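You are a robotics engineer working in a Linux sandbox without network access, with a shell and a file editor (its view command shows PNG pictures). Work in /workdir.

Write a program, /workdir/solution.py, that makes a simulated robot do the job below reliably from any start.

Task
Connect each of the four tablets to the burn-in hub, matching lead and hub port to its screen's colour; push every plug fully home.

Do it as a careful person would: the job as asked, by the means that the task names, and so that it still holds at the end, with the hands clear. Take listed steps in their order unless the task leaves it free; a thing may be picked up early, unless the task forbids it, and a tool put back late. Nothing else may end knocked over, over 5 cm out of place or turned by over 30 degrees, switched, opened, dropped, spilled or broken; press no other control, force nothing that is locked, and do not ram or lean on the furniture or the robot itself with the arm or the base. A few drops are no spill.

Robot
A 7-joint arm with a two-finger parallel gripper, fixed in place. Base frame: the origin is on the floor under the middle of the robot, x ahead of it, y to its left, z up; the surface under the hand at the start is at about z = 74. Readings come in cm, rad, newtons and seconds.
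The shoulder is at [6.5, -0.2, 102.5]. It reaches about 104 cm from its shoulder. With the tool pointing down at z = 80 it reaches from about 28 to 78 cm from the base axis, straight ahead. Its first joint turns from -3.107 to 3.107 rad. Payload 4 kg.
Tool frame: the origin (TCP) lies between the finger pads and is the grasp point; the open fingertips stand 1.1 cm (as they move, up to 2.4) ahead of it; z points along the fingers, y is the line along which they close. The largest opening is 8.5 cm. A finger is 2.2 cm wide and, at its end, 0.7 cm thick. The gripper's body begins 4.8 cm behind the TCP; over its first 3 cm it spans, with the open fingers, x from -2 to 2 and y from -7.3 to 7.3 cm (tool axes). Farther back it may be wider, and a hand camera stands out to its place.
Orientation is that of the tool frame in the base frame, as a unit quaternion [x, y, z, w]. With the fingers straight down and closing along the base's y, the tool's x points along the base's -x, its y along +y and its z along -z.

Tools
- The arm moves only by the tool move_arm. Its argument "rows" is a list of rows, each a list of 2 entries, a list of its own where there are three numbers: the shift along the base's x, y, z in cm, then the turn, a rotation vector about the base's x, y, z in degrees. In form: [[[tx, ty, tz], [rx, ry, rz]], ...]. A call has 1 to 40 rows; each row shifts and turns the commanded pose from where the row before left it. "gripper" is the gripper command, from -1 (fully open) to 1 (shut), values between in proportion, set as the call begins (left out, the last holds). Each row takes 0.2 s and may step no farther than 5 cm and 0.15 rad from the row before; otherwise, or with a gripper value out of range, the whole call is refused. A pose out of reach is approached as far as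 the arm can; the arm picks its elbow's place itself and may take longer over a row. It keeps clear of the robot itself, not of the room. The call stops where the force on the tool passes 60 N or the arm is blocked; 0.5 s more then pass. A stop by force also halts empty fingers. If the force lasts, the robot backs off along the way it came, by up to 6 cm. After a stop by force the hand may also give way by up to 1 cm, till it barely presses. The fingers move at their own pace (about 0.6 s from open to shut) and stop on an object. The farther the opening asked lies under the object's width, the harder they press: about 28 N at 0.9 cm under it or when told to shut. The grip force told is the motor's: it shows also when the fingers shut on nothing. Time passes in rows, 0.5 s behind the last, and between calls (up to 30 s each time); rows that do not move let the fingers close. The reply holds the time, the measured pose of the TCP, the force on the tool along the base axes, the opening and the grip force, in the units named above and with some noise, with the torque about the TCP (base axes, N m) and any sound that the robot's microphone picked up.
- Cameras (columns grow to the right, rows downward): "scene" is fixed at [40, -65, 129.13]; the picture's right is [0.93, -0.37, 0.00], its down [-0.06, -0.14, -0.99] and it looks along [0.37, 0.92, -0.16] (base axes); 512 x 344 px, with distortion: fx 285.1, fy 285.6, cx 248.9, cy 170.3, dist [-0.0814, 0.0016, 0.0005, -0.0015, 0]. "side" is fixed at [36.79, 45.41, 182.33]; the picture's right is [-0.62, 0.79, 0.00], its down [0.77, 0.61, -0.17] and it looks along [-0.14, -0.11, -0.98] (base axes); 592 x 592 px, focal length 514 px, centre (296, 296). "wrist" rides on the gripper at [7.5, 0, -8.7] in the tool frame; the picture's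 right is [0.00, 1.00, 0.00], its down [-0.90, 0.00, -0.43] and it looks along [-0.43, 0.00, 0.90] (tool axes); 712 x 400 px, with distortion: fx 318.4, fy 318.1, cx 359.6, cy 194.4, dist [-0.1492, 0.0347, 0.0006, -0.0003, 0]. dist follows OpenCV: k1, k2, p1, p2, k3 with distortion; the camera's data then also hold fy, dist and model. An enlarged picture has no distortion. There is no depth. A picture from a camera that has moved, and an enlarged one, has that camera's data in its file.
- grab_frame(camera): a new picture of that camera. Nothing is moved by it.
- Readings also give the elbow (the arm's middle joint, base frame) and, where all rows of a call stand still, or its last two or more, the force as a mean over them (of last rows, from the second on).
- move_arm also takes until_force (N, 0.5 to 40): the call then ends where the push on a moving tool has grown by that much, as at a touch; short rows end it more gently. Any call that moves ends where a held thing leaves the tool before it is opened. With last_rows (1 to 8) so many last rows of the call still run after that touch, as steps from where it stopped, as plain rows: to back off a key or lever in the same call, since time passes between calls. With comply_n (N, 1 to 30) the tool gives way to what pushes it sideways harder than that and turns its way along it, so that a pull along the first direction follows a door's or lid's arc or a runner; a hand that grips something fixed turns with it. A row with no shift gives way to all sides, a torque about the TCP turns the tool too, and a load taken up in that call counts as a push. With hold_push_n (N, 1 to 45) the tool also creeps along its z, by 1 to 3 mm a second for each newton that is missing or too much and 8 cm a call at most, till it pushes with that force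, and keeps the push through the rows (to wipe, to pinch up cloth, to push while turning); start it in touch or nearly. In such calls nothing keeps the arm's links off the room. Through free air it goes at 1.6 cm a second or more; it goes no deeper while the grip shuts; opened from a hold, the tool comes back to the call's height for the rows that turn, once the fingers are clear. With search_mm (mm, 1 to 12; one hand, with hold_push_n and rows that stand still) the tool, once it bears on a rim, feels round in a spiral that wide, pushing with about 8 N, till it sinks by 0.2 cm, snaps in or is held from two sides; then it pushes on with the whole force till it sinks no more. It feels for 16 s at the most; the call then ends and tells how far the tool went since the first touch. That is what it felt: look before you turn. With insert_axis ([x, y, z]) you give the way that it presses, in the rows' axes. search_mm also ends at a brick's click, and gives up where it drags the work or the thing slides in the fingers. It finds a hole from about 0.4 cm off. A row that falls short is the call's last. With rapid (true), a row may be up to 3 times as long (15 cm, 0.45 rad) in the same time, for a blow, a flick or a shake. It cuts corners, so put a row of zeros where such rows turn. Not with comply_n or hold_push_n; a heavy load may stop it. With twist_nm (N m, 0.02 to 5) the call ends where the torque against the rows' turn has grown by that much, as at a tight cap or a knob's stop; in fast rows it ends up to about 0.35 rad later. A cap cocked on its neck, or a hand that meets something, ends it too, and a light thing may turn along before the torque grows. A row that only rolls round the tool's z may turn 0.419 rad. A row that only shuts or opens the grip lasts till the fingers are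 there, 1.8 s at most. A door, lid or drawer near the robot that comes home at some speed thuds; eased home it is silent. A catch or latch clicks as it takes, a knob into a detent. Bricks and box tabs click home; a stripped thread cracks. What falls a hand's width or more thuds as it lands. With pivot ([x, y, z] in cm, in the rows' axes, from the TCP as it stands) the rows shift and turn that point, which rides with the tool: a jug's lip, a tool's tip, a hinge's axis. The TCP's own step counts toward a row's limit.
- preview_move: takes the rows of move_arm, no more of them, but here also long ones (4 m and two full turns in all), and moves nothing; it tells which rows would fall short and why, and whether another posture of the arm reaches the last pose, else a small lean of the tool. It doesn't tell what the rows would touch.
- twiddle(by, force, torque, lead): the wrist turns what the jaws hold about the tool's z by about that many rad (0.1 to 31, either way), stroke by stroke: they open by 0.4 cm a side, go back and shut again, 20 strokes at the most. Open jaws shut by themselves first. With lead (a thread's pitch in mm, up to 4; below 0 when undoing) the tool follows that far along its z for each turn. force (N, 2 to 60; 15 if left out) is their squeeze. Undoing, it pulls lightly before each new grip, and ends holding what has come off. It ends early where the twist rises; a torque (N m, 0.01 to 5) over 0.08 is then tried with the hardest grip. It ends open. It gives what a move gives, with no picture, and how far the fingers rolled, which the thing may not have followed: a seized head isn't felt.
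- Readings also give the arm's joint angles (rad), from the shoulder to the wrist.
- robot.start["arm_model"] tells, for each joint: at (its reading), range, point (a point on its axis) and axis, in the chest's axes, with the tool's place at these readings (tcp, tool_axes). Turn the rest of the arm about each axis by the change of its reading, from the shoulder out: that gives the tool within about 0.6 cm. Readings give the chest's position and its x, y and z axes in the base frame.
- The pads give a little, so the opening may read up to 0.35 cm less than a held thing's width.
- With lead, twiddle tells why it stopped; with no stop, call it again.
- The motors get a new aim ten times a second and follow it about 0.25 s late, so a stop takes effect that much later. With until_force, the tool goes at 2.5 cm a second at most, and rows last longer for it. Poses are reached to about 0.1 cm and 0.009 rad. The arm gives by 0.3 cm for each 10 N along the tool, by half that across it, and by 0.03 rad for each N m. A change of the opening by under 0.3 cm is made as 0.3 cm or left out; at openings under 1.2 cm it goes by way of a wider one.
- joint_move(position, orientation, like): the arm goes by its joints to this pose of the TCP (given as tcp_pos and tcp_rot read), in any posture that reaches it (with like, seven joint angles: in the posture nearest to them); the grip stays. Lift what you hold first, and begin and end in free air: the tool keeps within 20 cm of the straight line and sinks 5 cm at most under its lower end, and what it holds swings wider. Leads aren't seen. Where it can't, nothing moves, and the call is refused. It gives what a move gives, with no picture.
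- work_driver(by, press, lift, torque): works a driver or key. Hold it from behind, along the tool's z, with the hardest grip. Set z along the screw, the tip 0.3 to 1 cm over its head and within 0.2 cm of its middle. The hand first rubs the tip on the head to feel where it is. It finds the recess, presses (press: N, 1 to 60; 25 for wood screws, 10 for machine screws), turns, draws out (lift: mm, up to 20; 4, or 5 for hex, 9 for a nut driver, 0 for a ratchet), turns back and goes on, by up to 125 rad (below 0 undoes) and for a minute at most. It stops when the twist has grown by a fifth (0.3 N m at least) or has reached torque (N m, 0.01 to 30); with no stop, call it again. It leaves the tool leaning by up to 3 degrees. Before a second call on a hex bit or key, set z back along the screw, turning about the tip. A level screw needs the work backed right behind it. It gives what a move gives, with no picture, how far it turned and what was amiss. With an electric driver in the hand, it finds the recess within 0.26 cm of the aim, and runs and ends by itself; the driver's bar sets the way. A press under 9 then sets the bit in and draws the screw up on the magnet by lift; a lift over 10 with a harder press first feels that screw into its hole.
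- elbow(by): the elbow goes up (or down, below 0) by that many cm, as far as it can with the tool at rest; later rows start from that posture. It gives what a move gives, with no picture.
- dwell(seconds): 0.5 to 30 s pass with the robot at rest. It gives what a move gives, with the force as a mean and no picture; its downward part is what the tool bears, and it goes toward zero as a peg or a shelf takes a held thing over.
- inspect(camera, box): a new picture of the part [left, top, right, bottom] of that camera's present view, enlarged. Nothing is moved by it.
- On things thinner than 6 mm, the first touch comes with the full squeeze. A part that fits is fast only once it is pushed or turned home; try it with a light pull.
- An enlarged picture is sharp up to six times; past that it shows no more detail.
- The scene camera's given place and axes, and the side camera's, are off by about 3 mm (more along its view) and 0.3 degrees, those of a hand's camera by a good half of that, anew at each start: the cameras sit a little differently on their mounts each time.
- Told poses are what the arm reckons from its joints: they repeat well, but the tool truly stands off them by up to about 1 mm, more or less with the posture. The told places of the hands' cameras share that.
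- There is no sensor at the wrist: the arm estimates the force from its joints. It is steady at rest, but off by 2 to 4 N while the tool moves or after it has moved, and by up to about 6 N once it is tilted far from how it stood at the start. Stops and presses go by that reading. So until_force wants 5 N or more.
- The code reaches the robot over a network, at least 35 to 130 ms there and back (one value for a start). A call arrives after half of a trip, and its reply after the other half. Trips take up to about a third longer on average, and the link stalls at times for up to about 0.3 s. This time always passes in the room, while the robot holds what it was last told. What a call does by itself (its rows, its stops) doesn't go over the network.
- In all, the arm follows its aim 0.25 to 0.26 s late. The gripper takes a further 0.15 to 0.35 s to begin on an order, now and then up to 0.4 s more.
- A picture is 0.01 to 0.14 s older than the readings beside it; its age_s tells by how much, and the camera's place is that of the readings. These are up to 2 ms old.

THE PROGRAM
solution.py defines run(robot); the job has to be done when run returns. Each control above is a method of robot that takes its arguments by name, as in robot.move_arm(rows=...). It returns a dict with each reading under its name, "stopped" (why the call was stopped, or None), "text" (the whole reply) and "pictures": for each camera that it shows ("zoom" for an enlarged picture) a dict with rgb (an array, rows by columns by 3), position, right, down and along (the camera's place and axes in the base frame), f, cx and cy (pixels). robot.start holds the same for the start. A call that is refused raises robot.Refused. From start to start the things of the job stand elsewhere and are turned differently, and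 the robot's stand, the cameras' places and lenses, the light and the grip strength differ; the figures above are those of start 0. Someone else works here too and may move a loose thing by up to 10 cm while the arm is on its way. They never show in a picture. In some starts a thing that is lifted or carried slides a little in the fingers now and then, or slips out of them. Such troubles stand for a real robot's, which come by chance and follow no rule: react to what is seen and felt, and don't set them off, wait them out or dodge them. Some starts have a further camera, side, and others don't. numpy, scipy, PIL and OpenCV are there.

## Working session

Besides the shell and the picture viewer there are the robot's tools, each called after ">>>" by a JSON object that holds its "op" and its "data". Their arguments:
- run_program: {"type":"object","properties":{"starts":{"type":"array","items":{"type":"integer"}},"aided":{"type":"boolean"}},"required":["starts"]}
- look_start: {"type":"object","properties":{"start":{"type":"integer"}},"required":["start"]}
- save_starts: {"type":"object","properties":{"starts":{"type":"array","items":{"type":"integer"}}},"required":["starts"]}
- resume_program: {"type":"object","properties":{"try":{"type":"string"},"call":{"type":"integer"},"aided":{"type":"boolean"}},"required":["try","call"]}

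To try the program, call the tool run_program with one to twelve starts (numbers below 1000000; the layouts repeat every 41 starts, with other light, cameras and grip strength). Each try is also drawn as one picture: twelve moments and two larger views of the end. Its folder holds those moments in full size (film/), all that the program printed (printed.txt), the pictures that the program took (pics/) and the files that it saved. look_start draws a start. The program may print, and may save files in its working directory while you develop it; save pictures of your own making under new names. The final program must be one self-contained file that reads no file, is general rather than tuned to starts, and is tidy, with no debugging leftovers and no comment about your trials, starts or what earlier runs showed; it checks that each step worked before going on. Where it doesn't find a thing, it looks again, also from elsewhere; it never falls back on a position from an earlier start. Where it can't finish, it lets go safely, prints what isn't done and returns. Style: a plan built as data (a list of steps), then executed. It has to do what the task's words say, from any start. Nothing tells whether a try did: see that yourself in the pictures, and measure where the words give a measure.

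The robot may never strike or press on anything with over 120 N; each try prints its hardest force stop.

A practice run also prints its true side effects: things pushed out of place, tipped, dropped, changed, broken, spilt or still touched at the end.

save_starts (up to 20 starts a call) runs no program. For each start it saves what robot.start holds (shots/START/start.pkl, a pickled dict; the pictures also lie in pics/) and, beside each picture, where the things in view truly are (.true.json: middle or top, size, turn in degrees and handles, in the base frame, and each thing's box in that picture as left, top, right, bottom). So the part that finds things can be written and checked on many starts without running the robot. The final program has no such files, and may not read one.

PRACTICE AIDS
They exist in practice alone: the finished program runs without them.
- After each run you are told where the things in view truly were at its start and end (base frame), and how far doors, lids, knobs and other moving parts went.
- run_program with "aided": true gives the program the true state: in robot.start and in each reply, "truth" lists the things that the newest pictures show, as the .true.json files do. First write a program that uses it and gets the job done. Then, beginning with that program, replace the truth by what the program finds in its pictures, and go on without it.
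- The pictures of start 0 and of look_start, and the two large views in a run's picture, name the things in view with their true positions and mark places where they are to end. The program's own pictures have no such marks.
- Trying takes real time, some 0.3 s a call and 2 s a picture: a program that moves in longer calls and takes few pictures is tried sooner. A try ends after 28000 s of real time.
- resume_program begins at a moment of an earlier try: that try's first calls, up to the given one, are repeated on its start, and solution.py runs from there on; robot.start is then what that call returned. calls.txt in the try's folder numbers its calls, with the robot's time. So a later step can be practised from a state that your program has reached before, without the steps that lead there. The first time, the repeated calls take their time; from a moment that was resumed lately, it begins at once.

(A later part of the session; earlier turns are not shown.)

>>> {"op": "run_program", "data": {"starts": [492,497,498,501,502,504,505,507,508,509,510,511]}}

```text
start 492: the program ran to its end; ended at 434 s after 379 calls; force stops 0; side effects: none; picture: runs/041_start492/film.png
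truly, at the start (base frame, cm): red lead middle [18.6, 41.7, 74.3]; wide red plug middle [34.4, 43.4, 74.4], turned -58.0 degrees; small red plug middle [25.1, 55.9, 74.4], turned -55.0 degrees; green lead middle [-0.6, 61.0, 74.2]; wide green plug middle [15.0, 63.0, 74.4], turned -53.0 degrees; small green plug middle [5.6, 75.4, 74.4], turned -53.0 degrees; blue lead middle [43.8, 20.1, 74.2]; wide blue plug middle [52.1, 33.5, 74.4], turned -61.0 degrees; small blue plug middle [59.6, 19.8, 74.4], turned -61.0 degrees; yellow lead middle [23.4, 41.2, 74.2]; wide yellow plug middle [32.5, 54.2, 74.4], turned -64.0 degrees; small yellow plug middle [38.9, 39.9, 74.4], turned -64.0 degrees
truly, at the end (base frame, cm): red lead middle [16.0, 59.8, 75.2]; wide red plug middle [33.4, 59.5, 77.1], turned -45.0 degrees; small red plug middle [13.6, 79.3, 77.1], turned -44.0 degrees; green lead middle [20.2, 55.4, 75.3]; wide green plug middle [38.5, 54.4, 77.1], turned -45.0 degrees; small green plug middle [24.9, 68.1, 77.1], turned -45.0 degrees; blue lead middle [36.2, 39.1, 75.5]; wide blue plug middle [36.0, 56.9, 77.1], turned -45.0 degrees; small blue plug middle [49.6, 43.3, 77.1], turned -45.0 degrees; yellow lead middle [41.6, 34.2, 75.2]; wide yellow plug middle [41.0, 51.9, 77.1], turned -45.0 degrees; small yellow plug middle [61.0, 32.0, 77.1], turned -45.0 degrees; burn-in hub middle [42.1, 60.5, 77.1], turned -45.0 degrees
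All eight plugs are home.

start 497: the program ran to its end; ended at 419 s after 370 calls; force stops 0; side effects: none; picture: runs/041_start497/film.png
truly, at the start (base frame, cm): red lead middle [24.5, 46.0, 74.2]; wide red plug middle [39.8, 49.5, 74.4], turned -47.0 degrees; small red plug middle [29.4, 61.1, 74.4], turned -47.0 degrees; green lead middle [11.9, 56.5, 74.2]; wide green plug middle [23.9, 66.9, 74.4], turned -19.0 degrees; small green plug middle [9.1, 71.8, 74.4], turned -19.0 degrees; blue lead middle [58.4, 11.1, 74.2]; wide blue plug middle [58.1, 26.8, 74.4], turned -29.0 degrees; small blue plug middle [71.8, 19.3, 74.4], turned -29.0 degrees; yellow lead middle [26.7, 34.1, 74.2]; wide yellow plug middle [30.8, 49.3, 74.4], turned -45.0 degrees; small yellow plug middle [41.9, 38.3, 74.4], turned -45.0 degrees
truly, at the end (base frame, cm): red lead middle [26.1, 56.5, 75.2]; wide red plug middle [44.0, 55.9, 77.1], turned -46.0 degrees; small red plug middle [24.2, 75.8, 77.1], turned -44.0 degrees; green lead middle [31.2, 51.2, 75.5]; wide green plug middle [49.1, 50.8, 77.1], turned -45.0 degrees; small green plug middle [35.5, 64.5, 77.1], turned -45.0 degrees; blue lead middle [47.0, 35.5, 75.3]; wide blue plug middle [46.6, 53.4, 77.1], turned -45.0 degrees; small blue plug middle [60.3, 39.8, 77.1], turned -45.0 degrees; yellow lead middle [52.1, 30.6, 75.2]; wide yellow plug middle [51.7, 48.3, 77.1], turned -45.0 degrees; small yellow plug middle [71.6, 28.5, 77.1], turned -46.0 degrees; burn-in hub middle [52.7, 57.0, 77.1], turned -45.0 degrees
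All eight plugs are home.

start 498: the program ran to its end; ended at 395 s after 383 calls; force stops 0; side effects: none; picture: runs/041_start498/film.png
truly, at the start (base frame, cm): red lead middle [12.6, 46.4, 74.2]; wide red plug middle [28.3, 44.4, 74.4], turned -66.0 degrees; small red plug middle [22.1, 58.7, 74.4], turned -66.0 degrees; green lead middle [5.6, 48.8, 74.3]; wide green plug middle [21.5, 48.9, 74.4], turned -63.0 degrees; small green plug middle [13.5, 62.3, 74.4], turned -60.0 degrees; blue lead middle [35.4, 14.1, 74.2]; wide blue plug middle [40.1, 29.1, 74.4], turned -52.0 degrees; small blue plug middle [50.8, 17.6, 74.4], turned -49.0 degrees; yellow lead middle [28.4, 28.0, 74.3]; wide yellow plug middle [37.8, 42.3, 74.4], turned -61.0 degrees; small yellow plug middle [43.3, 25.5, 74.4], turned -59.0 degrees
truly, at the end (base frame, cm): red lead middle [14.8, 53.6, 75.3]; wide red plug middle [33.4, 52.4, 77.1], turned -45.0 degrees; small red plug middle [13.5, 72.3, 77.1], turned -45.0 degrees; green lead middle [21.8, 45.2, 75.2]; wide green plug middle [38.5, 47.3, 77.1], turned -45.0 degrees; small green plug middle [24.9, 61.0, 77.1], turned -45.0 degrees; blue lead middle [36.3, 31.6, 75.3]; wide blue plug middle [36.0, 49.9, 77.1], turned -44.0 degrees; small blue plug middle [49.7, 36.2, 77.1], turned -45.0 degrees; yellow lead middle [41.1, 28.3, 75.3]; wide yellow plug middle [41.0, 44.8, 77.1], turned -45.0 degrees; small yellow plug middle [61.0, 24.9, 77.1], turned -46.0 degrees; burn-in hub middle [42.1, 53.4, 77.1], turned -45.0 degrees
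All eight plugs are home.

start 501: the program ran to its end; ended at 430 s after 370 calls; force stops 0; side effects: none; picture: runs/041_start501/film.png
truly, at the start (base frame, cm): red lead middle [34.0, 2.2, 74.2]; wide red plug middle [49.5, -0.8, 74.4], turned -71.0 degrees; small red plug middle [44.5, 13.9, 74.4], turned -71.0 degrees; green lead middle [34.1, 20.3, 74.2]; wide green plug middle [49.9, 20.8, 74.4], turned -58.0 degrees; small green plug middle [41.7, 34.1, 74.4], turned -58.0 degrees; blue lead middle [28.5, -26.8, 74.2]; wide blue plug middle [44.2, -27.8, 74.4], turned -123.0 degrees; small blue plug middle [35.7, -40.9, 74.4], turned -123.0 degrees; yellow lead middle [37.5, -22.8, 74.2]; wide yellow plug middle [51.2, -15.0, 74.4], turned -90.0 degrees; small yellow plug middle [51.2, -30.6, 74.4], turned -90.0 degrees
truly, at the end (base frame, cm): red lead middle [43.5, 11.4, 75.2]; wide red plug middle [55.7, -1.6, 77.1], turned -90.0 degrees; small red plug middle [55.7, 26.5, 77.1], turned -89.0 degrees; green lead middle [43.3, 4.2, 75.5]; wide green plug middle [55.7, -8.8, 77.1], turned -90.0 degrees; small green plug middle [55.7, 10.5, 77.1], turned -90.0 degrees; blue lead middle [42.4, -14.4, 75.2]; wide blue plug middle [55.7, -5.2, 77.1], turned -90.0 degrees; small blue plug middle [55.7, -24.5, 77.1], turned -90.0 degrees; yellow lead middle [43.4, -26.2, 75.2]; wide yellow plug middle [55.7, -12.4, 77.1], turned -90.0 degrees; small yellow plug middle [55.7, -40.5, 77.1], turned -90.0 degrees; burn-in hub middle [62.5, -7.0, 77.1], turned -90.0 degrees
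All eight plugs are home.

start 502: the program ran to its end; ended at 483 s after 445 calls; force stops 0; side effects: none; picture: runs/041_start502/film.png
truly, at the start (base frame, cm): red lead middle [34.6, 36.0, 74.3]; wide red plug middle [45.8, 47.0, 74.4], turned -17.0 degrees; small red plug middle [30.8, 51.3, 74.4], turned -16.0 degrees; green lead middle [11.7, 48.5, 74.1]; wide green plug middle [26.9, 52.8, 74.4], turned -44.0 degrees; small green plug middle [15.8, 63.7, 74.4], turned -44.0 degrees; blue lead middle [47.1, 26.0, 74.3]; wide blue plug middle [46.7, 41.6, 74.4], turned -27.0 degrees; small blue plug middle [60.5, 34.4, 74.4], turned -27.0 degrees; yellow lead middle [38.6, 32.2, 74.2]; wide yellow plug middle [39.1, 48.1, 74.4], turned -32.0 degrees; small yellow plug middle [52.3, 39.7, 74.4], turned -32.0 degrees
truly, at the end (base frame, cm): red lead middle [24.9, 59.4, 75.2]; wide red plug middle [40.5, 59.5, 77.1], turned -44.0 degrees; small red plug middle [20.6, 79.3, 77.1], turned -44.0 degrees; green lead middle [27.7, 54.0, 75.3]; wide green plug middle [45.6, 54.4, 77.1], turned -45.0 degrees; small green plug middle [31.9, 68.1, 77.1], turned -45.0 degrees; blue lead middle [41.2, 40.0, 75.1]; wide blue plug middle [43.0, 56.9, 77.1], turned -45.0 degrees; small blue plug middle [56.7, 43.3, 77.1], turned -45.0 degrees; yellow lead middle [49.2, 33.4, 75.3]; wide yellow plug middle [48.1, 51.8, 77.1], turned -45.0 degrees; small yellow plug middle [68.0, 32.0, 77.1], turned -46.0 degrees; burn-in hub middle [49.2, 60.5, 77.1], turned -45.0 degrees
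All eight plugs are home.

start 504: the program ran to its end; ended at 461 s after 407 calls; force stops 0; side effects: none; picture: runs/041_start504/film.png
truly, at the start (base frame, cm): red lead middle [27.7, 29.1, 74.3]; wide red plug middle [43.2, 33.1, 74.4], turned -56.0 degrees; small red plug middle [32.1, 44.0, 74.4], turned -45.0 degrees; green lead middle [0.1, 53.8, 74.2]; wide green plug middle [15.7, 55.4, 74.4], turned -54.0 degrees; small green plug middle [6.6, 68.1, 74.4], turned -54.0 degrees; blue lead middle [48.0, 0.8, 74.2]; wide blue plug middle [47.8, 16.5, 74.4], turned -29.0 degrees; small blue plug middle [61.5, 8.9, 74.4], turned -29.0 degrees; yellow lead middle [29.1, 28.9, 74.2]; wide yellow plug middle [38.0, 42.0, 74.4], turned -64.0 degrees; small yellow plug middle [44.7, 27.9, 74.4], turned -63.0 degrees
truly, at the end (base frame, cm): red lead middle [19.1, 49.5, 75.2]; wide red plug middle [37.0, 48.9, 77.1], turned -45.0 degrees; small red plug middle [17.1, 68.8, 77.1], turned -45.0 degrees; green lead middle [24.2, 44.1, 75.4]; wide green plug middle [42.1, 43.8, 77.1], turned -45.0 degrees; small green plug middle [28.4, 57.4, 77.1], turned -45.0 degrees; blue lead middle [36.8, 30.2, 75.3]; wide blue plug middle [39.5, 46.3, 77.1], turned -45.0 degrees; small blue plug middle [53.2, 32.7, 77.1], turned -45.0 degrees; yellow lead middle [45.8, 22.6, 75.2]; wide yellow plug middle [44.6, 41.2, 77.1], turned -45.0 degrees; small yellow plug middle [64.5, 21.4, 77.1], turned -45.0 degrees; burn-in hub middle [45.6, 49.9, 77.1], turned -45.0 degrees
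All eight plugs are home.

start 505: the program ran to its end; ended at 447 s after 409 calls; force stops 0; side effects: none; picture: runs/041_start505/film.png
truly, at the start (base frame, cm): red lead middle [39.2, 30.3, 74.2]; wide red plug middle [48.0, 17.3, 74.4], turned -115.0 degrees; small red plug middle [55.0, 31.3, 74.4], turned -116.0 degrees; green lead middle [30.1, 35.9, 73.7]; wide green plug middle [40.8, 24.4, 74.5], turned -111.0 degrees; small green plug middle [45.3, 38.7, 74.4], turned -109.0 degrees; blue lead middle [39.4, -20.4, 74.2]; wide blue plug middle [53.4, -13.3, 74.4], turned -93.0 degrees; small blue plug middle [52.6, -28.9, 74.4], turned -93.0 degrees; yellow lead middle [40.1, 9.7, 74.2]; wide yellow plug middle [56.2, 14.7, 74.4], turned -111.0 degrees; small yellow plug middle [50.7, 0.0, 74.4], turned -111.0 degrees; blue screen tablet middle [73.3, -4.5, 77.1], turned -90.0 degrees; yellow screen tablet middle [73.3, -20.5, 77.1], turned -90.0 degrees; burn-in hub middle [67.5, 13.0, 77.1], turned -90.0 degrees
truly, at the end (base frame, cm): red lead middle [48.4, 32.0, 75.2]; wide red plug middle [60.7, 18.4, 77.1], turned -90.0 degrees; small red plug middle [60.7, 46.5, 77.1], turned -90.0 degrees; green lead middle [47.4, 20.4, 75.3]; wide green plug middle [60.7, 11.2, 77.1], turned -90.0 degrees; small green plug middle [60.7, 30.5, 77.1], turned -90.0 degrees; blue lead middle [48.1, 2.6, 75.5]; wide blue plug middle [60.7, 14.8, 77.1], turned -90.0 degrees; small blue plug middle [60.7, -4.5, 77.1], turned -90.0 degrees; yellow lead middle [48.6, -5.9, 75.2]; wide yellow plug middle [60.7, 7.6, 77.1], turned -90.0 degrees; small yellow plug middle [60.7, -20.5, 77.1], turned -91.0 degrees; burn-in hub middle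 [67.6, 13.0, 77.1], turned -90.0 degrees
All eight plugs are home.

start 507: the program ran to its end; ended at 421 s after 370 calls; force stops 0; side effects: none; picture: runs/041_start507/film.png
truly, at the start (base frame, cm): red lead middle [36.6, 20.5, 74.2]; wide red plug middle [46.9, 32.3, 74.4], turned -11.0 degrees; small red plug middle [31.6, 35.4, 74.4], turned -11.0 degrees; green lead middle [5.4, 54.2, 74.2]; wide green plug middle [21.0, 51.7, 74.4], turned -69.0 degrees; small green plug middle [15.5, 66.3, 74.4], turned -69.0 degrees; blue lead middle [51.7, 4.7, 74.2]; wide blue plug middle [53.6, 20.3, 74.4], turned -37.0 degrees; small blue plug middle [66.1, 11.0, 74.4], turned -37.0 degrees; yellow lead middle [43.5, 19.7, 74.5]; wide yellow plug middle [43.2, 35.0, 74.4], turned -29.0 degrees; small yellow plug middle [56.8, 27.4, 74.4], turned -29.0 degrees
truly, at the end (base frame, cm): red lead middle [30.2, 48.9, 75.1]; wide red plug middle [44.0, 48.9, 77.1], turned -44.0 degrees; small red plug middle [24.2, 68.7, 77.1], turned -44.0 degrees; green lead middle [32.9, 41.1, 75.3]; wide green plug middle [49.1, 43.8, 77.1], turned -45.0 degrees; small green plug middle [35.5, 57.4, 77.1], turned -45.0 degrees; blue lead middle [44.0, 30.0, 75.2]; wide blue plug middle [46.6, 46.3, 77.1], turned -45.0 degrees; small blue plug middle [60.2, 32.7, 77.1], turned -45.0 degrees; yellow lead middle [52.1, 29.9, 75.8]; wide yellow plug middle [51.7, 41.2, 77.1], turned -46.0 degrees; small yellow plug middle [71.5, 21.4, 77.1], turned -46.0 degrees; burn-in hub middle [52.7, 49.9, 77.1], turned -45.0 degrees
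All eight plugs are home.

start 508: the program ran to its end; ended at 446 s after 401 calls; force stops 0; side effects: none; picture: runs/041_start508/film.png
truly, at the start (base frame, cm): red lead middle [16.7, 41.4, 74.2]; wide red plug middle [31.7, 46.1, 74.4], turned -43.0 degrees; small red plug middle [20.3, 56.7, 74.4], turned -43.0 degrees; green lead middle [-5.4, 58.9, 74.2]; wide green plug middle [9.3, 53.3, 74.4], turned -81.0 degrees; small green plug middle [6.8, 68.7, 74.4], turned -81.0 degrees; blue lead middle [35.0, 22.5, 74.2]; wide blue plug middle [41.6, 36.8, 74.4], turned -55.0 degrees; small blue plug middle [50.6, 24.1, 74.4], turned -55.0 degrees; yellow lead middle [17.0, 30.9, 74.2]; wide yellow plug middle [20.9, 46.2, 74.4], turned -44.0 degrees; small yellow plug middle [32.1, 35.4, 74.4], turned -44.0 degrees; burn-in hub middle [42.1, 53.4, 77.1], turned -45.0 degrees; blue screen tablet middle [58.5, 45.1, 77.1], turned -45.0 degrees; green screen tablet middle [33.8, 69.9, 77.1], turned -45.0 degrees
truly, at the end (base frame, cm): red lead middle [15.1, 53.3, 75.2]; wide red plug middle [33.4, 52.4, 77.1], turned -45.0 degrees; small red plug middle [13.6, 72.3, 77.1], turned -44.0 degrees; green lead middle [22.4, 44.6, 75.3]; wide green plug middle [38.5, 47.3, 77.1], turned -45.0 degrees; small green plug middle [24.9, 61.0, 77.1], turned -45.0 degrees; blue lead middle [36.7, 31.7, 75.2]; wide blue plug middle [36.0, 49.9, 77.1], turned -45.0 degrees; small blue plug middle [49.7, 36.2, 77.1], turned -45.0 degrees; yellow lead middle [41.2, 27.6, 75.4]; wide yellow plug middle [41.1, 44.8, 77.1], turned -45.0 degrees; small yellow plug middle [61.0, 24.9, 77.1], turned -45.0 degrees; burn-in hub middle [42.1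, 53.4, 77.1], turned -45.0 degrees
All eight plugs are home.

start 509: the program ran to its end; ended at 561 s after 471 calls; force stops 0; side effects: none; picture: runs/041_start509/film.png
truly, at the start (base frame, cm): red lead middle [27.8, 25.3, 74.2]; wide red plug middle [40.7, 34.9, 74.4], turned -31.0 degrees; small red plug middle [26.2, 40.7, 74.4], turned -25.0 degrees; green lead middle [2.4, 43.9, 74.1]; wide green plug middle [17.1, 49.5, 74.4], turned -39.0 degrees; small green plug middle [5.1, 59.4, 74.4], turned -39.0 degrees; blue lead middle [42.3, 15.1, 74.2]; wide blue plug middle [43.9, 29.8, 74.4], turned -50.0 degrees; small blue plug middle [57.8, 21.3, 74.4], turned -40.0 degrees; yellow lead middle [32.5, 26.9, 74.3]; wide yellow plug middle [38.7, 41.4, 74.4], turned -52.0 degrees; small yellow plug middle [48.0, 28.9, 74.4], turned -53.0 degrees
truly, at the end (base frame, cm): red lead middle [22.6, 49.1, 75.1]; wide red plug middle [37.0, 48.8, 77.1], turned -43.0 degrees; small red plug middle [17.1, 68.8, 77.1], turned -44.0 degrees; green lead middle [25.9, 41.0, 75.3]; wide green plug middle [42.0, 43.8, 77.1], turned -45.0 degrees; small green plug middle [28.4, 57.4, 77.1], turned -45.0 degrees; blue lead middle [36.6, 30.4, 75.1]; wide blue plug middle [39.5, 46.3, 77.1], turned -45.0 degrees; small blue plug middle [53.2, 32.7, 77.1], turned -46.0 degrees; yellow lead middle [45.2, 30.4, 75.7]; wide yellow plug middle [44.6, 41.3, 77.1], turned -46.0 degrees; small yellow plug middle [64.5, 21.4, 77.1], turned -46.0 degrees; burn-in hub middle [45.6, 49.9, 77.1], turned -45.0 degrees
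All eight plugs are home.

start 510: the program ran to its end; ended at 410 s after 368 calls; force stops 0; side effects: none; picture: runs/041_start510/film.png
truly, at the start (base frame, cm): red lead middle [29.7, 33.9, 74.2]; wide red plug middle [45.7, 38.6, 74.4], turned -38.0 degrees; small red plug middle [33.3, 48.1, 74.4], turned -38.0 degrees; green lead middle [10.4, 48.3, 74.2]; wide green plug middle [26.0, 50.2, 74.4], turned -53.0 degrees; small green plug middle [16.6, 62.7, 74.4], turned -53.0 degrees; blue lead middle [60.0, 7.5, 74.2]; wide blue plug middle [63.8, 22.8, 74.4], turned -44.0 degrees; small blue plug middle [75.0, 11.9, 74.4], turned -44.0 degrees; yellow lead middle [44.8, 15.5, 74.2]; wide yellow plug middle [39.8, 30.4, 74.4], turned -11.0 degrees; small yellow plug middle [55.1, 27.4, 74.4], turned -11.0 degrees; red screen tablet middle [36.6, 74.1, 77.1], turned -45.0 degrees
truly, at the end (base frame, cm): red lead middle [29.4, 46.3, 75.2]; wide red plug middle [47.6, 45.3, 77.1], turned -45.0 degrees; small red plug middle [27.7, 65.2, 77.1], turned -44.0 degrees; green lead middle [34.8, 40.6, 75.5]; wide green plug middle [52.7, 40.2, 77.1], turned -45.0 degrees; small green plug middle [39.0, 53.9, 77.1], turned -45.0 degrees; blue lead middle [50.9, 24.7, 75.4]; wide blue plug middle [50.1, 42.8, 77.1], turned -45.0 degrees; small blue plug middle [63.8, 29.2, 77.1], turned -45.0 degrees; yellow lead middle [55.7, 19.9, 75.2]; wide yellow plug middle [55.2, 37.7, 77.1], turned -44.0 degrees; small yellow plug middle [75.1, 17.9, 77.1], turned -46.0 degrees; burn-in hub middle [56.2, 46.4, 77.1], turned -45.0 degrees
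All eight plugs are home.

start 511: the program ran to its end; ended at 440 s after 402 calls; force stops 0; side effects: none; picture: runs/041_start511/film.png
truly, at the start (base frame, cm): red lead middle [29.3, 29.2, 74.2]; wide red plug middle [43.8, 35.5, 74.4], turned -37.0 degrees; small red plug middle [31.3, 44.8, 74.4], turned -37.0 degrees; green lead middle [3.6, 57.6, 74.2]; wide green plug middle [19.0, 60.6, 74.4], turned -49.0 degrees; small green plug middle [8.8, 72.4, 74.4], turned -49.0 degrees; blue lead middle [42.1, 10.4, 74.1]; wide blue plug middle [44.0, 26.1, 74.5], turned -37.0 degrees; small blue plug middle [56.5, 16.7, 74.4], turned -37.0 degrees; yellow lead middle [39.3, 27.6, 74.6]; wide yellow plug middle [43.2, 43.5, 74.4], turned -59.0 degrees; small yellow plug middle [51.3, 30.1, 74.4], turned -59.0 degrees; yellow screen tablet middle [76.9, 33.8, 77.1], turned -45.0 degrees
truly, at the end (base frame, cm): red lead middle [29.8, 53.2, 75.3]; wide red plug middle [40.5, 52.4, 77.1], turned -44.0 degrees; small red plug middle [20.6, 72.3, 77.1], turned -44.0 degrees; green lead middle [29.2, 44.8, 75.3]; wide green plug middle [45.6, 47.3, 77.1], turned -45.0 degrees; small green plug middle [31.9, 61.0, 77.1], turned -45.0 degrees; blue lead middle [40.3, 33.7, 75.3]; wide blue plug middle [43.0, 49.8, 77.1], turned -44.0 degrees; small blue plug middle [56.7, 36.2, 77.1], turned -45.0 degrees; yellow lead middle [48.9, 30.5, 75.2]; wide yellow plug middle [48.1, 44.8, 77.1], turned -47.0 degrees; small yellow plug middle [68.0, 24.9, 77.1], turned -46.0 degrees; burn-in hub middle [49.2, 53.4, 77.1], turned -45.0 degrees
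All eight plugs are home.
```

```bash
cd /workdir; python3 tools/flush.py 041 | cut -c1-150; md5sum solution.py
```

```text
start492 most proud 0.06 mm, askew 1.0 deg, least q 0.90
start497 most proud 0.08 mm, askew 1.1 deg, least q 1.00
start498 most proud 0.06 mm, askew 0.6 deg, least q 0.96
start501 most proud 0.07 mm, askew 0.7 deg, least q 0.93
start502 most proud 0.06 mm, askew 0.9 deg, least q 0.98
start504 most proud 0.02 mm, askew 0.3 deg, least q 0.84
start505 most proud 0.01 mm, askew 0.5 deg, least q 0.87
start507 most proud 0.11 mm, askew 1.3 deg, least q 0.91
start508 most proud 0.11 mm, askew 0.7 deg, least q 0.91
start509 most proud 0.17 mm, askew 1.9 deg, least q 0.97
start510 most proud 0.05 mm, askew 1.0 deg, least q 0.90
start511 most proud 0.29 mm, askew 1.7 deg, least q 0.95
afc30b0fb509ef92c99eac73f265ef60  solution.py
```

>>> {"op": "run_program", "data": {"starts": [512,513,514,515,516,517,518,519,520,523,524,526]}}

```text
start 512: the program ran to its end; ended at 430 s after 387 calls; force stops 0; side effects: none; picture: runs/042_start512/film.png
truly, at the start (base frame, cm): red lead middle [11.8, 40.6, 74.3]; wide red plug middle [27.1, 40.2, 74.4], turned -65.0 degrees; small red plug middle [20.3, 54.3, 74.4], turned -62.0 degrees; green lead middle [-2.7, 43.8, 73.6]; wide green plug middle [12.7, 47.1, 74.4], turned -44.0 degrees; small green plug middle [2.1, 58.7, 74.4], turned -47.0 degrees; blue lead middle [45.4, 9.7, 74.2]; wide blue plug middle [47.7, 25.3, 74.4], turned -38.0 degrees; small blue plug middle [60.0, 15.6, 74.4], turned -38.0 degrees; yellow lead middle [22.1, 34.4, 74.3]; wide yellow plug middle [29.5, 48.3, 74.4], turned -58.0 degrees; small yellow plug middle [37.8, 35.1, 74.4], turned -58.0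 degrees
truly, at the end (base frame, cm): red lead middle [15.0, 53.4, 75.2]; wide red plug middle [33.4, 52.4, 77.1], turned -45.0 degrees; small red plug middle [13.6, 72.3, 77.1], turned -45.0 degrees; green lead middle [22.5, 44.5, 75.2]; wide green plug middle [38.5, 47.3, 77.1], turned -45.0 degrees; small green plug middle [24.9, 61.0, 77.1], turned -45.0 degrees; blue lead middle [36.3, 32.0, 75.5]; wide blue plug middle [35.9, 49.9, 77.1], turned -45.0 degrees; small blue plug middle [49.6, 36.2, 77.1], turned -45.0 degrees; yellow lead middle [41.6, 27.1, 75.2]; wide yellow plug middle [41.1, 44.8, 77.1], turned -45.0 degrees; small yellow plug middle [61.0, 24.9, 77.1], turned -46.0 degrees; burn-in hub middle [42.1, 53.4, 77.1], turned -45.0 degrees
All eight plugs are home.

start 513: the program ran to its end; ended at 542 s after 477 calls; force stops 0; side effects: none; picture: runs/042_start513/film.png
truly, at the start (base frame, cm): red lead middle [34.7, 8.5, 74.3]; wide red plug middle [50.4, 8.1, 74.4], turned -61.0 degrees; small red plug middle [43.0, 21.8, 74.4], turned -61.0 degrees; green lead middle [35.4, 20.2, 74.2]; wide green plug middle [50.8, 14.1, 74.4], turned -76.0 degrees; small green plug middle [47.0, 29.2, 74.4], turned -76.0 degrees; blue lead middle [37.0, -25.5, 74.2]; wide blue plug middle [52.0, -20.7, 74.4], turned -102.0 degrees; small blue plug middle [48.7, -36.0, 74.4], turned -102.0 degrees; yellow lead middle [36.0, -3.2, 74.2]; wide yellow plug middle [41.8, 11.4, 74.4], turned -51.0 degrees; small yellow plug middle [51.6, -0.8, 74.4], turned -51.0 degrees
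truly, at the end (base frame, cm): red lead middle [48.3, 16.6, 76.1]; wide red plug middle [55.7, 8.4, 77.1], turned -89.0 degrees; small red plug middle [55.7, 36.5, 77.1], turned -90.0 degrees; green lead middle [42.5, 11.9, 74.9]; wide green plug middle [55.7, 1.2, 77.1], turned -90.0 degrees; small green plug middle [55.6, 20.5, 77.0], turned -89.0 degrees; blue lead middle [43.0, -8.1, 75.2]; wide blue plug middle [55.7, 4.8, 77.1], turned -89.0 degrees; small blue plug middle [55.7, -14.5, 77.1], turned -90.0 degrees; yellow lead middle [46.0, -12.2, 75.3]; wide yellow plug middle [55.7, -2.4, 77.1], turned -91.0 degrees; small yellow plug middle [55.7, -30.5, 77.1], turned -91.0 degrees; burn-in hub middle [62.6, 3.0, 77.1], turned -90.0 degrees
All eight plugs are home.

start 514: the program ran to its end; ended at 532 s after 451 calls; force stops 0; side effects: none; picture: runs/042_start514/film.png
truly, at the start (base frame, cm): red lead middle [34.8, 28.7, 74.2]; wide red plug middle [50.1, 32.2, 74.4], turned -47.0 degrees; small red plug middle [39.5, 43.7, 74.4], turned -47.0 degrees; green lead middle [12.1, 54.1, 74.2]; wide green plug middle [27.8, 54.7, 74.4], turned -58.0 degrees; small green plug middle [19.5, 67.9, 74.4], turned -58.0 degrees; blue lead middle [59.2, 5.1, 74.2]; wide blue plug middle [60.1, 20.8, 74.4], turned -33.0 degrees; small blue plug middle [73.2, 12.3, 74.4], turned -33.0 degrees; yellow lead middle [39.0, 34.9, 74.5]; wide yellow plug middle [46.2, 48.4, 74.4], turned -59.0 degrees; small yellow plug middle [54.3, 35.1, 74.4], turned -59.0 degrees
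truly, at the end (base frame, cm): red lead middle [36.5, 48.6, 75.5]; wide red plug middle [51.1, 48.9, 77.1], turned -44.0 degrees; small red plug middle [31.3, 68.7, 77.1], turned -45.0 degrees; green lead middle [38.7, 42.7, 75.2]; wide green plug middle [56.2, 43.8, 77.1], turned -46.0 degrees; small green plug middle [42.6, 57.4, 77.1], turned -45.0 degrees; blue lead middle [49.9, 31.7, 75.2]; wide blue plug middle [53.6, 46.3, 77.1], turned -45.0 degrees; small blue plug middle [67.3, 32.7, 77.1], turned -45.0 degrees; yellow lead middle [60.3, 22.9, 75.6]; wide yellow plug middle [58.7, 41.2, 77.1], turned -45.0 degrees; small yellow plug middle [78.6, 21.4, 77.1], turned -46.0 degrees; burn-in hub middle [59.7, 49.9, 77.1], turned -45.0 degrees
A try to connect the wide red plug failed: the arm fell short of its aim (stopped in row 12: the force on the tool changed by as much as was asked; the commanded pose now lies on the row's line, as far along as the tool got).
All eight plugs are home.

start 515: the program ran to its end; ended at 414 s after 378 calls; force stops 0; side effects: none; picture: runs/042_start515/film.png
truly, at the start (base frame, cm): red lead middle [16.6, 40.0, 74.2]; wide red plug middle [32.1, 42.4, 74.4], turned -45.0 degrees; small red plug middle [22.4, 54.6, 74.4], turned -51.0 degrees; green lead middle [8.3, 55.1, 74.2]; wide green plug middle [18.5, 67.1, 74.4], turned -10.0 degrees; small green plug middle [3.1, 69.9, 74.4], turned -10.0 degrees; blue lead middle [39.8, 16.9, 74.2]; wide blue plug middle [47.0, 30.9, 74.4], turned -57.0 degrees; small blue plug middle [55.5, 17.8, 74.4], turned -57.0 degrees; yellow lead middle [30.6, 34.1, 74.3]; wide yellow plug middle [31.5, 49.4, 74.4], turned -34.0 degrees; small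 yellow plug middle [45.0, 41.5, 74.4], turned -36.0 degrees; burn-in hub middle [42.0, 60.5, 77.1], turned -45.0 degrees; blue screen tablet middle [58.5, 52.2, 77.1], turned -45.0 degrees
truly, at the end (base frame, cm): red lead middle [16.9, 59.5, 75.2]; wide red plug middle [33.4, 59.5, 77.1], turned -45.0 degrees; small red plug middle [13.6, 79.4, 77.1], turned -44.0 degrees; green lead middle [20.3, 54.8, 75.3]; wide green plug middle [38.5, 54.4, 77.1], turned -46.0 degrees; small green plug middle [24.8, 68.1, 77.1], turned -45.0 degrees; blue lead middle [37.0, 38.6, 75.5]; wide blue plug middle [36.0, 56.9, 77.1], turned -44.0 degrees; small blue plug middle [49.6, 43.3, 77.1], turned -45.0 degrees; yellow lead middle [41.5, 34.3, 75.2]; wide yellow plug middle [41.0, 51.9, 77.1], turned -45.0 degrees; small yellow plug middle [60.9, 32.0, 77.1], turned -45.0 degrees; burn-in hub middle [42.1, 60.5, 77.1], turned -45.0 degrees
All eight plugs are home.

start 516: the program ran to its end; ended at 410 s after 382 calls; force stops 0; side effects: none; picture: runs/042_start516/film.png
truly, at the start (base frame, cm): red lead middle [23.1, 49.2, 74.2]; wide red plug middle [38.4, 53.1, 74.4], turned -46.0 degrees; small red plug middle [27.5, 64.3, 74.4], turned -46.0 degrees; green lead middle [9.5, 57.7, 74.3]; wide green plug middle [24.8, 53.8, 74.5], turned -74.0 degrees; small green plug middle [20.6, 68.9, 74.4], turned -75.0 degrees; blue lead middle [40.8, 27.7, 74.2]; wide blue plug middle [49.7, 41.0, 74.4], turned -60.0 degrees; small blue plug middle [56.4, 26.8, 74.4], turned -63.0 degrees; yellow lead middle [40.2, 33.5, 74.3]; wide yellow plug middle [42.7, 49.1, 74.4], turned -39.0 degrees; small yellow plug middle [54.8, 39.3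, 74.4], turned -40.0 degrees
truly, at the end (base frame, cm): red lead middle [22.0, 60.6, 75.3]; wide red plug middle [40.5, 59.5, 77.1], turned -45.0 degrees; small red plug middle [20.6, 79.4, 77.1], turned -44.0 degrees; green lead middle [28.8, 52.3, 75.3]; wide green plug middle [45.6, 54.4, 77.1], turned -45.0 degrees; small green plug middle [31.9, 68.1, 77.1], turned -45.0 degrees; blue lead middle [43.3, 38.7, 75.3]; wide blue plug middle [43.0, 56.9, 77.1], turned -44.0 degrees; small blue plug middle [56.7, 43.3, 77.1], turned -45.0 degrees; yellow lead middle [48.2, 35.3, 75.2]; wide yellow plug middle [48.1, 51.9, 77.1], turned -45.0 degrees; small yellow plug middle [68.0, 32.0, 77.1], turned -46.0 degrees; burn-in hub middle [49.2, 60.5, 77.1], turned -45.0 degrees
All eight plugs are home.

start 517: the program ran to its end; ended at 486 s after 425 calls; force stops 0; side effects: none; picture: runs/042_start517/film.png
truly, at the start (base frame, cm): red lead middle [30.8, 25.2, 74.2]; wide red plug middle [45.9, 29.3, 74.4], turned -41.0 degrees; small red plug middle [35.0, 40.4, 74.4], turned -45.0 degrees; green lead middle [6.1, 42.1, 73.6]; wide green plug middle [21.8, 42.5, 74.4], turned -59.0 degrees; small green plug middle [13.7, 55.8, 74.4], turned -58.0 degrees; blue lead middle [51.7, 16.0, 74.2]; wide blue plug middle [56.3, 31.1, 74.4], turned -46.0 degrees; small blue plug middle [66.9, 19.7, 74.4], turned -47.0 degrees; yellow lead middle [45.2, 15.8, 74.3]; wide yellow plug middle [42.9, 31.1, 74.4], turned -25.0 degrees; small yellow plug middle [57.2, 26.1, 74.4], turned -20.0 degrees
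truly, at the end (base frame, cm): red lead middle [31.4, 45.3, 75.2]; wide red plug middle [47.6, 45.3, 77.1], turned -45.0 degrees; small red plug middle [27.7, 65.2, 77.1], turned -44.0 degrees; green lead middle [36.6, 37.4, 75.3]; wide green plug middle [52.7, 40.3, 77.1], turned -45.0 degrees; small green plug middle [39.0, 53.9, 77.1], turned -45.0 degrees; blue lead middle [46.4, 28.5, 75.2]; wide blue plug middle [50.1, 42.8, 77.1], turned -45.0 degrees; small blue plug middle [63.8, 29.2, 77.1], turned -45.0 degrees; yellow lead middle [56.3, 19.2, 75.3]; wide yellow plug middle [55.2, 37.7, 77.1], turned -45.0 degrees; small yellow plug middle [75.1, 17.9, 77.1], turned -45.0 degrees; burn-in hub middle [56.2, 46.4, 77.1], turned -45.0 degrees
All eight plugs are home.

start 518: the program ran to its end; ended at 506 s after 433 calls; force stops 0; side effects: none; picture: runs/042_start518/film.png
truly, at the start (base frame, cm): red lead middle [30.9, 19.4, 74.3]; wide red plug middle [45.7, 23.7, 74.4], turned -41.0 degrees; small red plug middle [34.8, 34.9, 74.4], turned -43.0 degrees; green lead middle [9.1, 33.1, 73.7]; wide green plug middle [21.7, 42.4, 74.4], turned -23.0 degrees; small green plug middle [7.4, 48.7, 74.4], turned -24.0 degrees; blue lead middle [43.6, -1.1, 73.7]; wide blue plug middle [42.2, 14.5, 74.5], turned -25.0 degrees; small blue plug middle [56.4, 7.9, 74.4], turned -25.0 degrees; yellow lead middle [42.8, 13.6, 74.2]; wide yellow plug middle [41.6, 29.2, 74.4], turned -27.0 degrees; small yellow plug middle [55.8, 22.7, 74.4], turned -26.0 degrees
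truly, at the end (base frame, cm): red lead middle [27.6, 41.9, 75.2]; wide red plug middle [44.0, 41.8, 77.1], turned -45.0 degrees; small red plug middle [24.2, 61.7, 77.1], turned -45.0 degrees; green lead middle [31.0, 36.9, 75.4]; wide green plug middle [49.1, 36.7, 77.1], turned -45.0 degrees; small green plug middle [35.5, 50.4, 77.1], turned -45.0 degrees; blue lead middle [43.1, 24.0, 75.2]; wide blue plug middle [46.6, 39.3, 77.1], turned -45.0 degrees; small blue plug middle [60.2, 25.6, 77.1], turned -45.0 degrees; yellow lead middle [52.6, 15.8, 75.2]; wide yellow plug middle [51.7, 34.2, 77.1], turned -45.0 degrees; small yellow plug middle [71.6, 14.3, 77.1], turned -45.0 degrees; burn-in hub middle [52.7, 42.8, 77.1], turned -45.0 degrees
All eight plugs are home.

start 519: the program ran to its end; ended at 466 s after 397 calls; force stops 0; side effects: none; picture: runs/042_start519/film.png
truly, at the start (base frame, cm): red lead middle [24.3, 38.9, 74.2]; wide red plug middle [39.5, 34.6, 74.4], turned -76.0 degrees; small red plug middle [35.7, 49.7, 74.4], turned -76.0 degrees; green lead middle [4.6, 48.4, 74.1]; wide green plug middle [19.3, 54.1, 74.4], turned -39.0 degrees; small green plug middle [7.1, 63.9, 74.4], turned -39.0 degrees; blue lead middle [50.0, 2.1, 74.1]; wide blue plug middle [45.2, 17.1, 74.4], turned -12.0 degrees; small blue plug middle [60.4, 13.9, 74.4], turned -12.0 degrees; yellow lead middle [30.5, 29.8, 74.3]; wide yellow plug middle [41.6, 40.9, 74.4], turned -75.0 degrees; small yellow plug middle [45.8, 25.9, 74.4], turned -75.0 degrees
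truly, at the end (base frame, cm): red lead middle [24.0, 52.5, 75.2]; wide red plug middle [40.5, 52.4, 77.1], turned -45.0 degrees; small red plug middle [20.6, 72.3, 77.1], turned -44.0 degrees; green lead middle [27.3, 47.9, 75.3]; wide green plug middle [45.6, 47.3, 77.1], turned -45.0 degrees; small green plug middle [31.9, 61.0, 77.1], turned -45.0 degrees; blue lead middle [40.3, 33.8, 75.3]; wide blue plug middle [43.0, 49.9, 77.1], turned -45.0 degrees; small blue plug middle [56.7, 36.2, 77.1], turned -45.0 degrees; yellow lead middle [49.3, 26.2, 75.2]; wide yellow plug middle [48.1, 44.8, 77.1], turned -44.0 degrees; small yellow plug middle [68.0, 24.9, 77.1], turned -45.0 degrees; burn-in hub middle [49.2, 53.4, 77.1], turned -45.0 degrees
All eight plugs are home.

start 520: the program ran to its end; ended at 399 s after 365 calls; force stops 0; side effects: none; picture: runs/042_start520/film.png
truly, at the start (base frame, cm): red lead middle [22.9, 35.8, 74.2]; wide red plug middle [38.7, 35.5, 74.4], turned -61.0 degrees; small red plug middle [31.2, 49.2, 74.4], turned -61.0 degrees; green lead middle [6.3, 54.3, 74.2]; wide green plug middle [21.9, 52.2, 74.4], turned -68.0 degrees; small green plug middle [16.0, 66.6, 74.4], turned -68.0 degrees; blue lead middle [56.9, 5.1, 74.2]; wide blue plug middle [60.6, 20.4, 74.4], turned -43.0 degrees; small blue plug middle [72.0, 9.8, 74.4], turned -43.0 degrees; yellow lead middle [42.7, 19.9, 74.2]; wide yellow plug middle [45.9, 35.3, 74.4], turned -42.0 degrees; small yellow plug middle [57.6, 24.9, 74.4], turned -42.0 degrees
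truly, at the end (base frame, cm): red lead middle [26.1, 49.5, 75.2]; wide red plug middle [44.0, 48.9, 77.1], turned -45.0 degrees; small red plug middle [24.2, 68.7, 77.1], turned -44.0 degrees; green lead middle [31.1, 44.5, 75.4]; wide green plug middle [49.1, 43.8, 77.1], turned -45.0 degrees; small green plug middle [35.5, 57.5, 77.1], turned -45.0 degrees; blue lead middle [46.7, 28.6, 75.5]; wide blue plug middle [46.6, 46.3, 77.1], turned -45.0 degrees; small blue plug middle [60.2, 32.7, 77.1], turned -45.0 degrees; yellow lead middle [52.1, 23.6, 75.2]; wide yellow plug middle [51.7, 41.2, 77.1], turned -45.0 degrees; small yellow plug middle [71.6, 21.4, 77.1], turned -46.0 degrees; burn-in hub middle [52.7, 49.9, 77.1], turned -45.0 degrees
All eight plugs are home.

start 523: the program ran to its end; ended at 424 s after 392 calls; force stops 0; side effects: none; picture: runs/042_start523/film.png
truly, at the start (base frame, cm): red lead middle [23.6, 36.1, 74.2]; wide red plug middle [39.1, 38.6, 74.4], turned -51.0 degrees; small red plug middle [29.3, 50.7, 74.4], turned -51.0 degrees; green lead middle [6.3, 49.8, 74.2]; wide green plug middle [20.7, 56.1, 74.4], turned -37.0 degrees; small green plug middle [8.2, 65.4, 74.4], turned -37.0 degrees; blue lead middle [34.0, 13.4, 74.2]; wide blue plug middle [44.3, 25.3, 74.4], turned -67.0 degrees; small blue plug middle [49.6, 10.6, 74.4], turned -70.0 degrees; yellow lead middle [35.0, 18.1, 74.2]; wide yellow plug middle [41.6, 32.0, 74.4], turned -54.0 degrees; small yellow plug middle [51.0, 19.5, 74.4], turned -57.0 degrees; blue screen tablet middle [65.6, 38.1, 77.1], turned -45.0 degrees; burn-in hub middle [49.1, 46.3, 77.1], turned -45.0 degrees
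truly, at the end (base frame, cm): red lead middle [22.7, 45.9, 75.2]; wide red plug middle [40.5, 45.3, 77.1], turned -45.0 degrees; small red plug middle [20.6, 65.2, 77.1], turned -44.0 degrees; green lead middle [27.8, 40.4, 75.5]; wide green plug middle [45.6, 40.2, 77.1], turned -45.0 degrees; small green plug middle [32.0, 53.9, 77.1], turned -45.0 degrees; blue lead middle [40.0, 27.0, 75.2]; wide blue plug middle [43.0, 42.8, 77.1], turned -45.0 degrees; small blue plug middle [56.7, 29.2, 77.1], turned -45.0 degrees; yellow lead middle [49.3, 19.0, 75.2]; wide yellow plug middle [48.2, 37.7, 77.1], turned -45.0 degrees; small yellow plug middle [68.0, 17.8, 77.1], turned -45.0 degrees; burn-in hub middle [49.2, 46.4, 77.1], turned -45.0 degrees
All eight plugs are home.

start 524: the program ran to its end; ended at 505 s after 428 calls; force stops 0; side effects: none; picture: runs/042_start524/film.png
truly, at the start (base frame, cm): red lead middle [28.0, 33.7, 74.3]; wide red plug middle [40.9, 42.7, 74.4], turned -26.0 degrees; small red plug middle [26.8, 49.4, 74.4], turned -26.0 degrees; green lead middle [10.3, 48.3, 74.0]; wide green plug middle [23.6, 56.8, 74.4], turned -27.0 degrees; small green plug middle [9.7, 64.0, 74.4], turned -27.0 degrees; blue lead middle [42.0, 21.1, 74.4]; wide blue plug middle [54.1, 31.4, 74.4], turned -77.0 degrees; small blue plug middle [56.7, 16.1, 74.4], turned -79.0 degrees; yellow lead middle [35.5, 29.4, 74.2]; wide yellow plug middle [35.9, 45.3, 74.4], turned -31.0 degrees; small yellow plug middle [49.1, 36.9, 74.4], turned -31.0 degrees
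truly, at the end (base frame, cm): red lead middle [27.5, 59.6, 75.6]; wide red plug middle [40.5, 59.5, 77.1], turned -45.0 degrees; small red plug middle [20.6, 79.4, 77.1], turned -44.0 degrees; green lead middle [28.6, 52.6, 75.3]; wide green plug middle [45.6, 54.4, 77.1], turned -46.0 degrees; small green plug middle [31.9, 68.1, 77.1], turned -45.0 degrees; blue lead middle [40.1, 41.1, 75.2]; wide blue plug middle [43.0, 56.9, 77.1], turned -45.0 degrees; small blue plug middle [56.7, 43.3, 77.1], turned -45.0 degrees; yellow lead middle [49.2, 33.4, 75.2]; wide yellow plug middle [48.1, 51.9, 77.1], turned -45.0 degrees; small yellow plug middle [68.0, 32.0, 77.1], turned -45.0 degrees; burn-in hub middle [49.2, 60.5, 77.1], turned -45.0 degrees
All eight plugs are home.

start 526: the program ran to its end; ended at 459 s after 428 calls; force stops 0; side effects: none; picture: runs/042_start526/film.png
truly, at the start (base frame, cm): red lead middle [19.2, 39.4, 74.3]; wide red plug middle [34.8, 38.7, 74.4], turned -64.0 degrees; small red plug middle [27.9, 52.6, 74.4], turned -64.0 degrees; green lead middle [7.4, 46.9, 74.2]; wide green plug middle [22.9, 44.1, 74.4], turned -66.0 degrees; small green plug middle [17.7, 58.9, 74.4], turned -71.0 degrees; blue lead middle [39.2, 16.2, 74.2]; wide blue plug middle [43.8, 31.3, 74.4], turned -41.0 degrees; small blue plug middle [54.4, 20.0, 74.4], turned -46.0 degrees; yellow lead middle [43.4, 20.8, 74.2]; wide yellow plug middle [40.1, 35.7, 74.4], turned -26.0 degrees; small yellow plug middle [55.9, 31.5, 74.4], turned -22.0 degrees; burn-in hub middle [49.1, 53.4, 77.1], turned -45.0 degrees; blue screen tablet middle [65.6, 45.1, 77.1], turned -45.0 degrees
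truly, at the end (base frame, cm): red lead middle [23.9, 52.4, 75.4]; wide red plug middle [40.5, 52.4, 77.1], turned -45.0 degrees; small red plug middle [20.6, 72.3, 77.1], turned -44.0 degrees; green lead middle [27.5, 47.5, 75.3]; wide green plug middle [45.6, 47.3, 77.1], turned -45.0 degrees; small green plug middle [31.9, 61.0, 77.1], turned -45.0 degrees; blue lead middle [40.3, 33.8, 75.2]; wide blue plug middle [43.0, 49.9, 77.1], turned -45.0 degrees; small blue plug middle [56.7, 36.2, 77.1], turned -45.0 degrees; yellow lead middle [49.2, 26.3, 75.2]; wide yellow plug middle [48.1, 44.8, 77.1], turned -45.0 degrees; small yellow plug middle [68.0, 24.9, 77.1], turned -45.0 degrees; burn-in hub middle [49.2, 53.4, 77.1], turned -45.0 degrees
All eight plugs are home.
```

```bash
cd /workdir; python3 tools/flush.py 042 | cut -c1-150; python3 - <<'E'
import cv2,glob,numpy as np
d='/workdir/runs/042_start513'
fs=sorted(glob.glob(d+'/pics/*_zoom.png'))[-8:]
r=[cv2.resize(cv2.imread(f),(356,200),interpolation=cv2.INTER_AREA) for f in fs]
film=sorted(glob.glob(d+'/film/*.png'))[-1]; e=cv2.imread(film); print(film,e.shape)
top=np.vstack([np.hstack(r[:4]),np.hstack(r[4:])])
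e=cv2.resize(e,None,fx=450/e.shape[0],fy=450/e.shape[0])[:450,:top.shape[1]]
pad=np.zeros((450,top.shape[1],3),np.uint8); pad[:e.shape[0],:e.shape[1]]=e
cv2.imwrite('/workdir/tmp/a.png',np.vstack([top,pad]))
E
```

```text
start512 most proud 0.04 mm, askew 0.6 deg, least q 0.92
start513 most proud 0.13 mm, askew 1.2 deg, least q 0.92
start514 most proud 0.10 mm, askew 1.1 deg, least q 0.96
start515 most proud 0.11 mm, askew 0.9 deg, least q 0.96
start516 most proud 0.03 mm, askew 1.1 deg, least q 1.00
start517 most proud 0.03 mm, askew 0.7 deg, least q 0.96
start518 most proud 0.02 mm, askew 0.5 deg, least q 0.96
start519 most proud 0.04 mm, askew 0.6 deg, least q 0.82
start520 most proud -0.08 mm, askew 0.7 deg, least q 0.86
start523 most proud 0.12 mm, askew 0.6 deg, least q 0.89
start524 most proud 0.04 mm, askew 0.8 deg, least q 0.90
start526 most proud 0.06 mm, askew 0.6 deg, least q 0.84
/workdir/runs/042_start513/film/11_542s.png (400, 640, 3)
```

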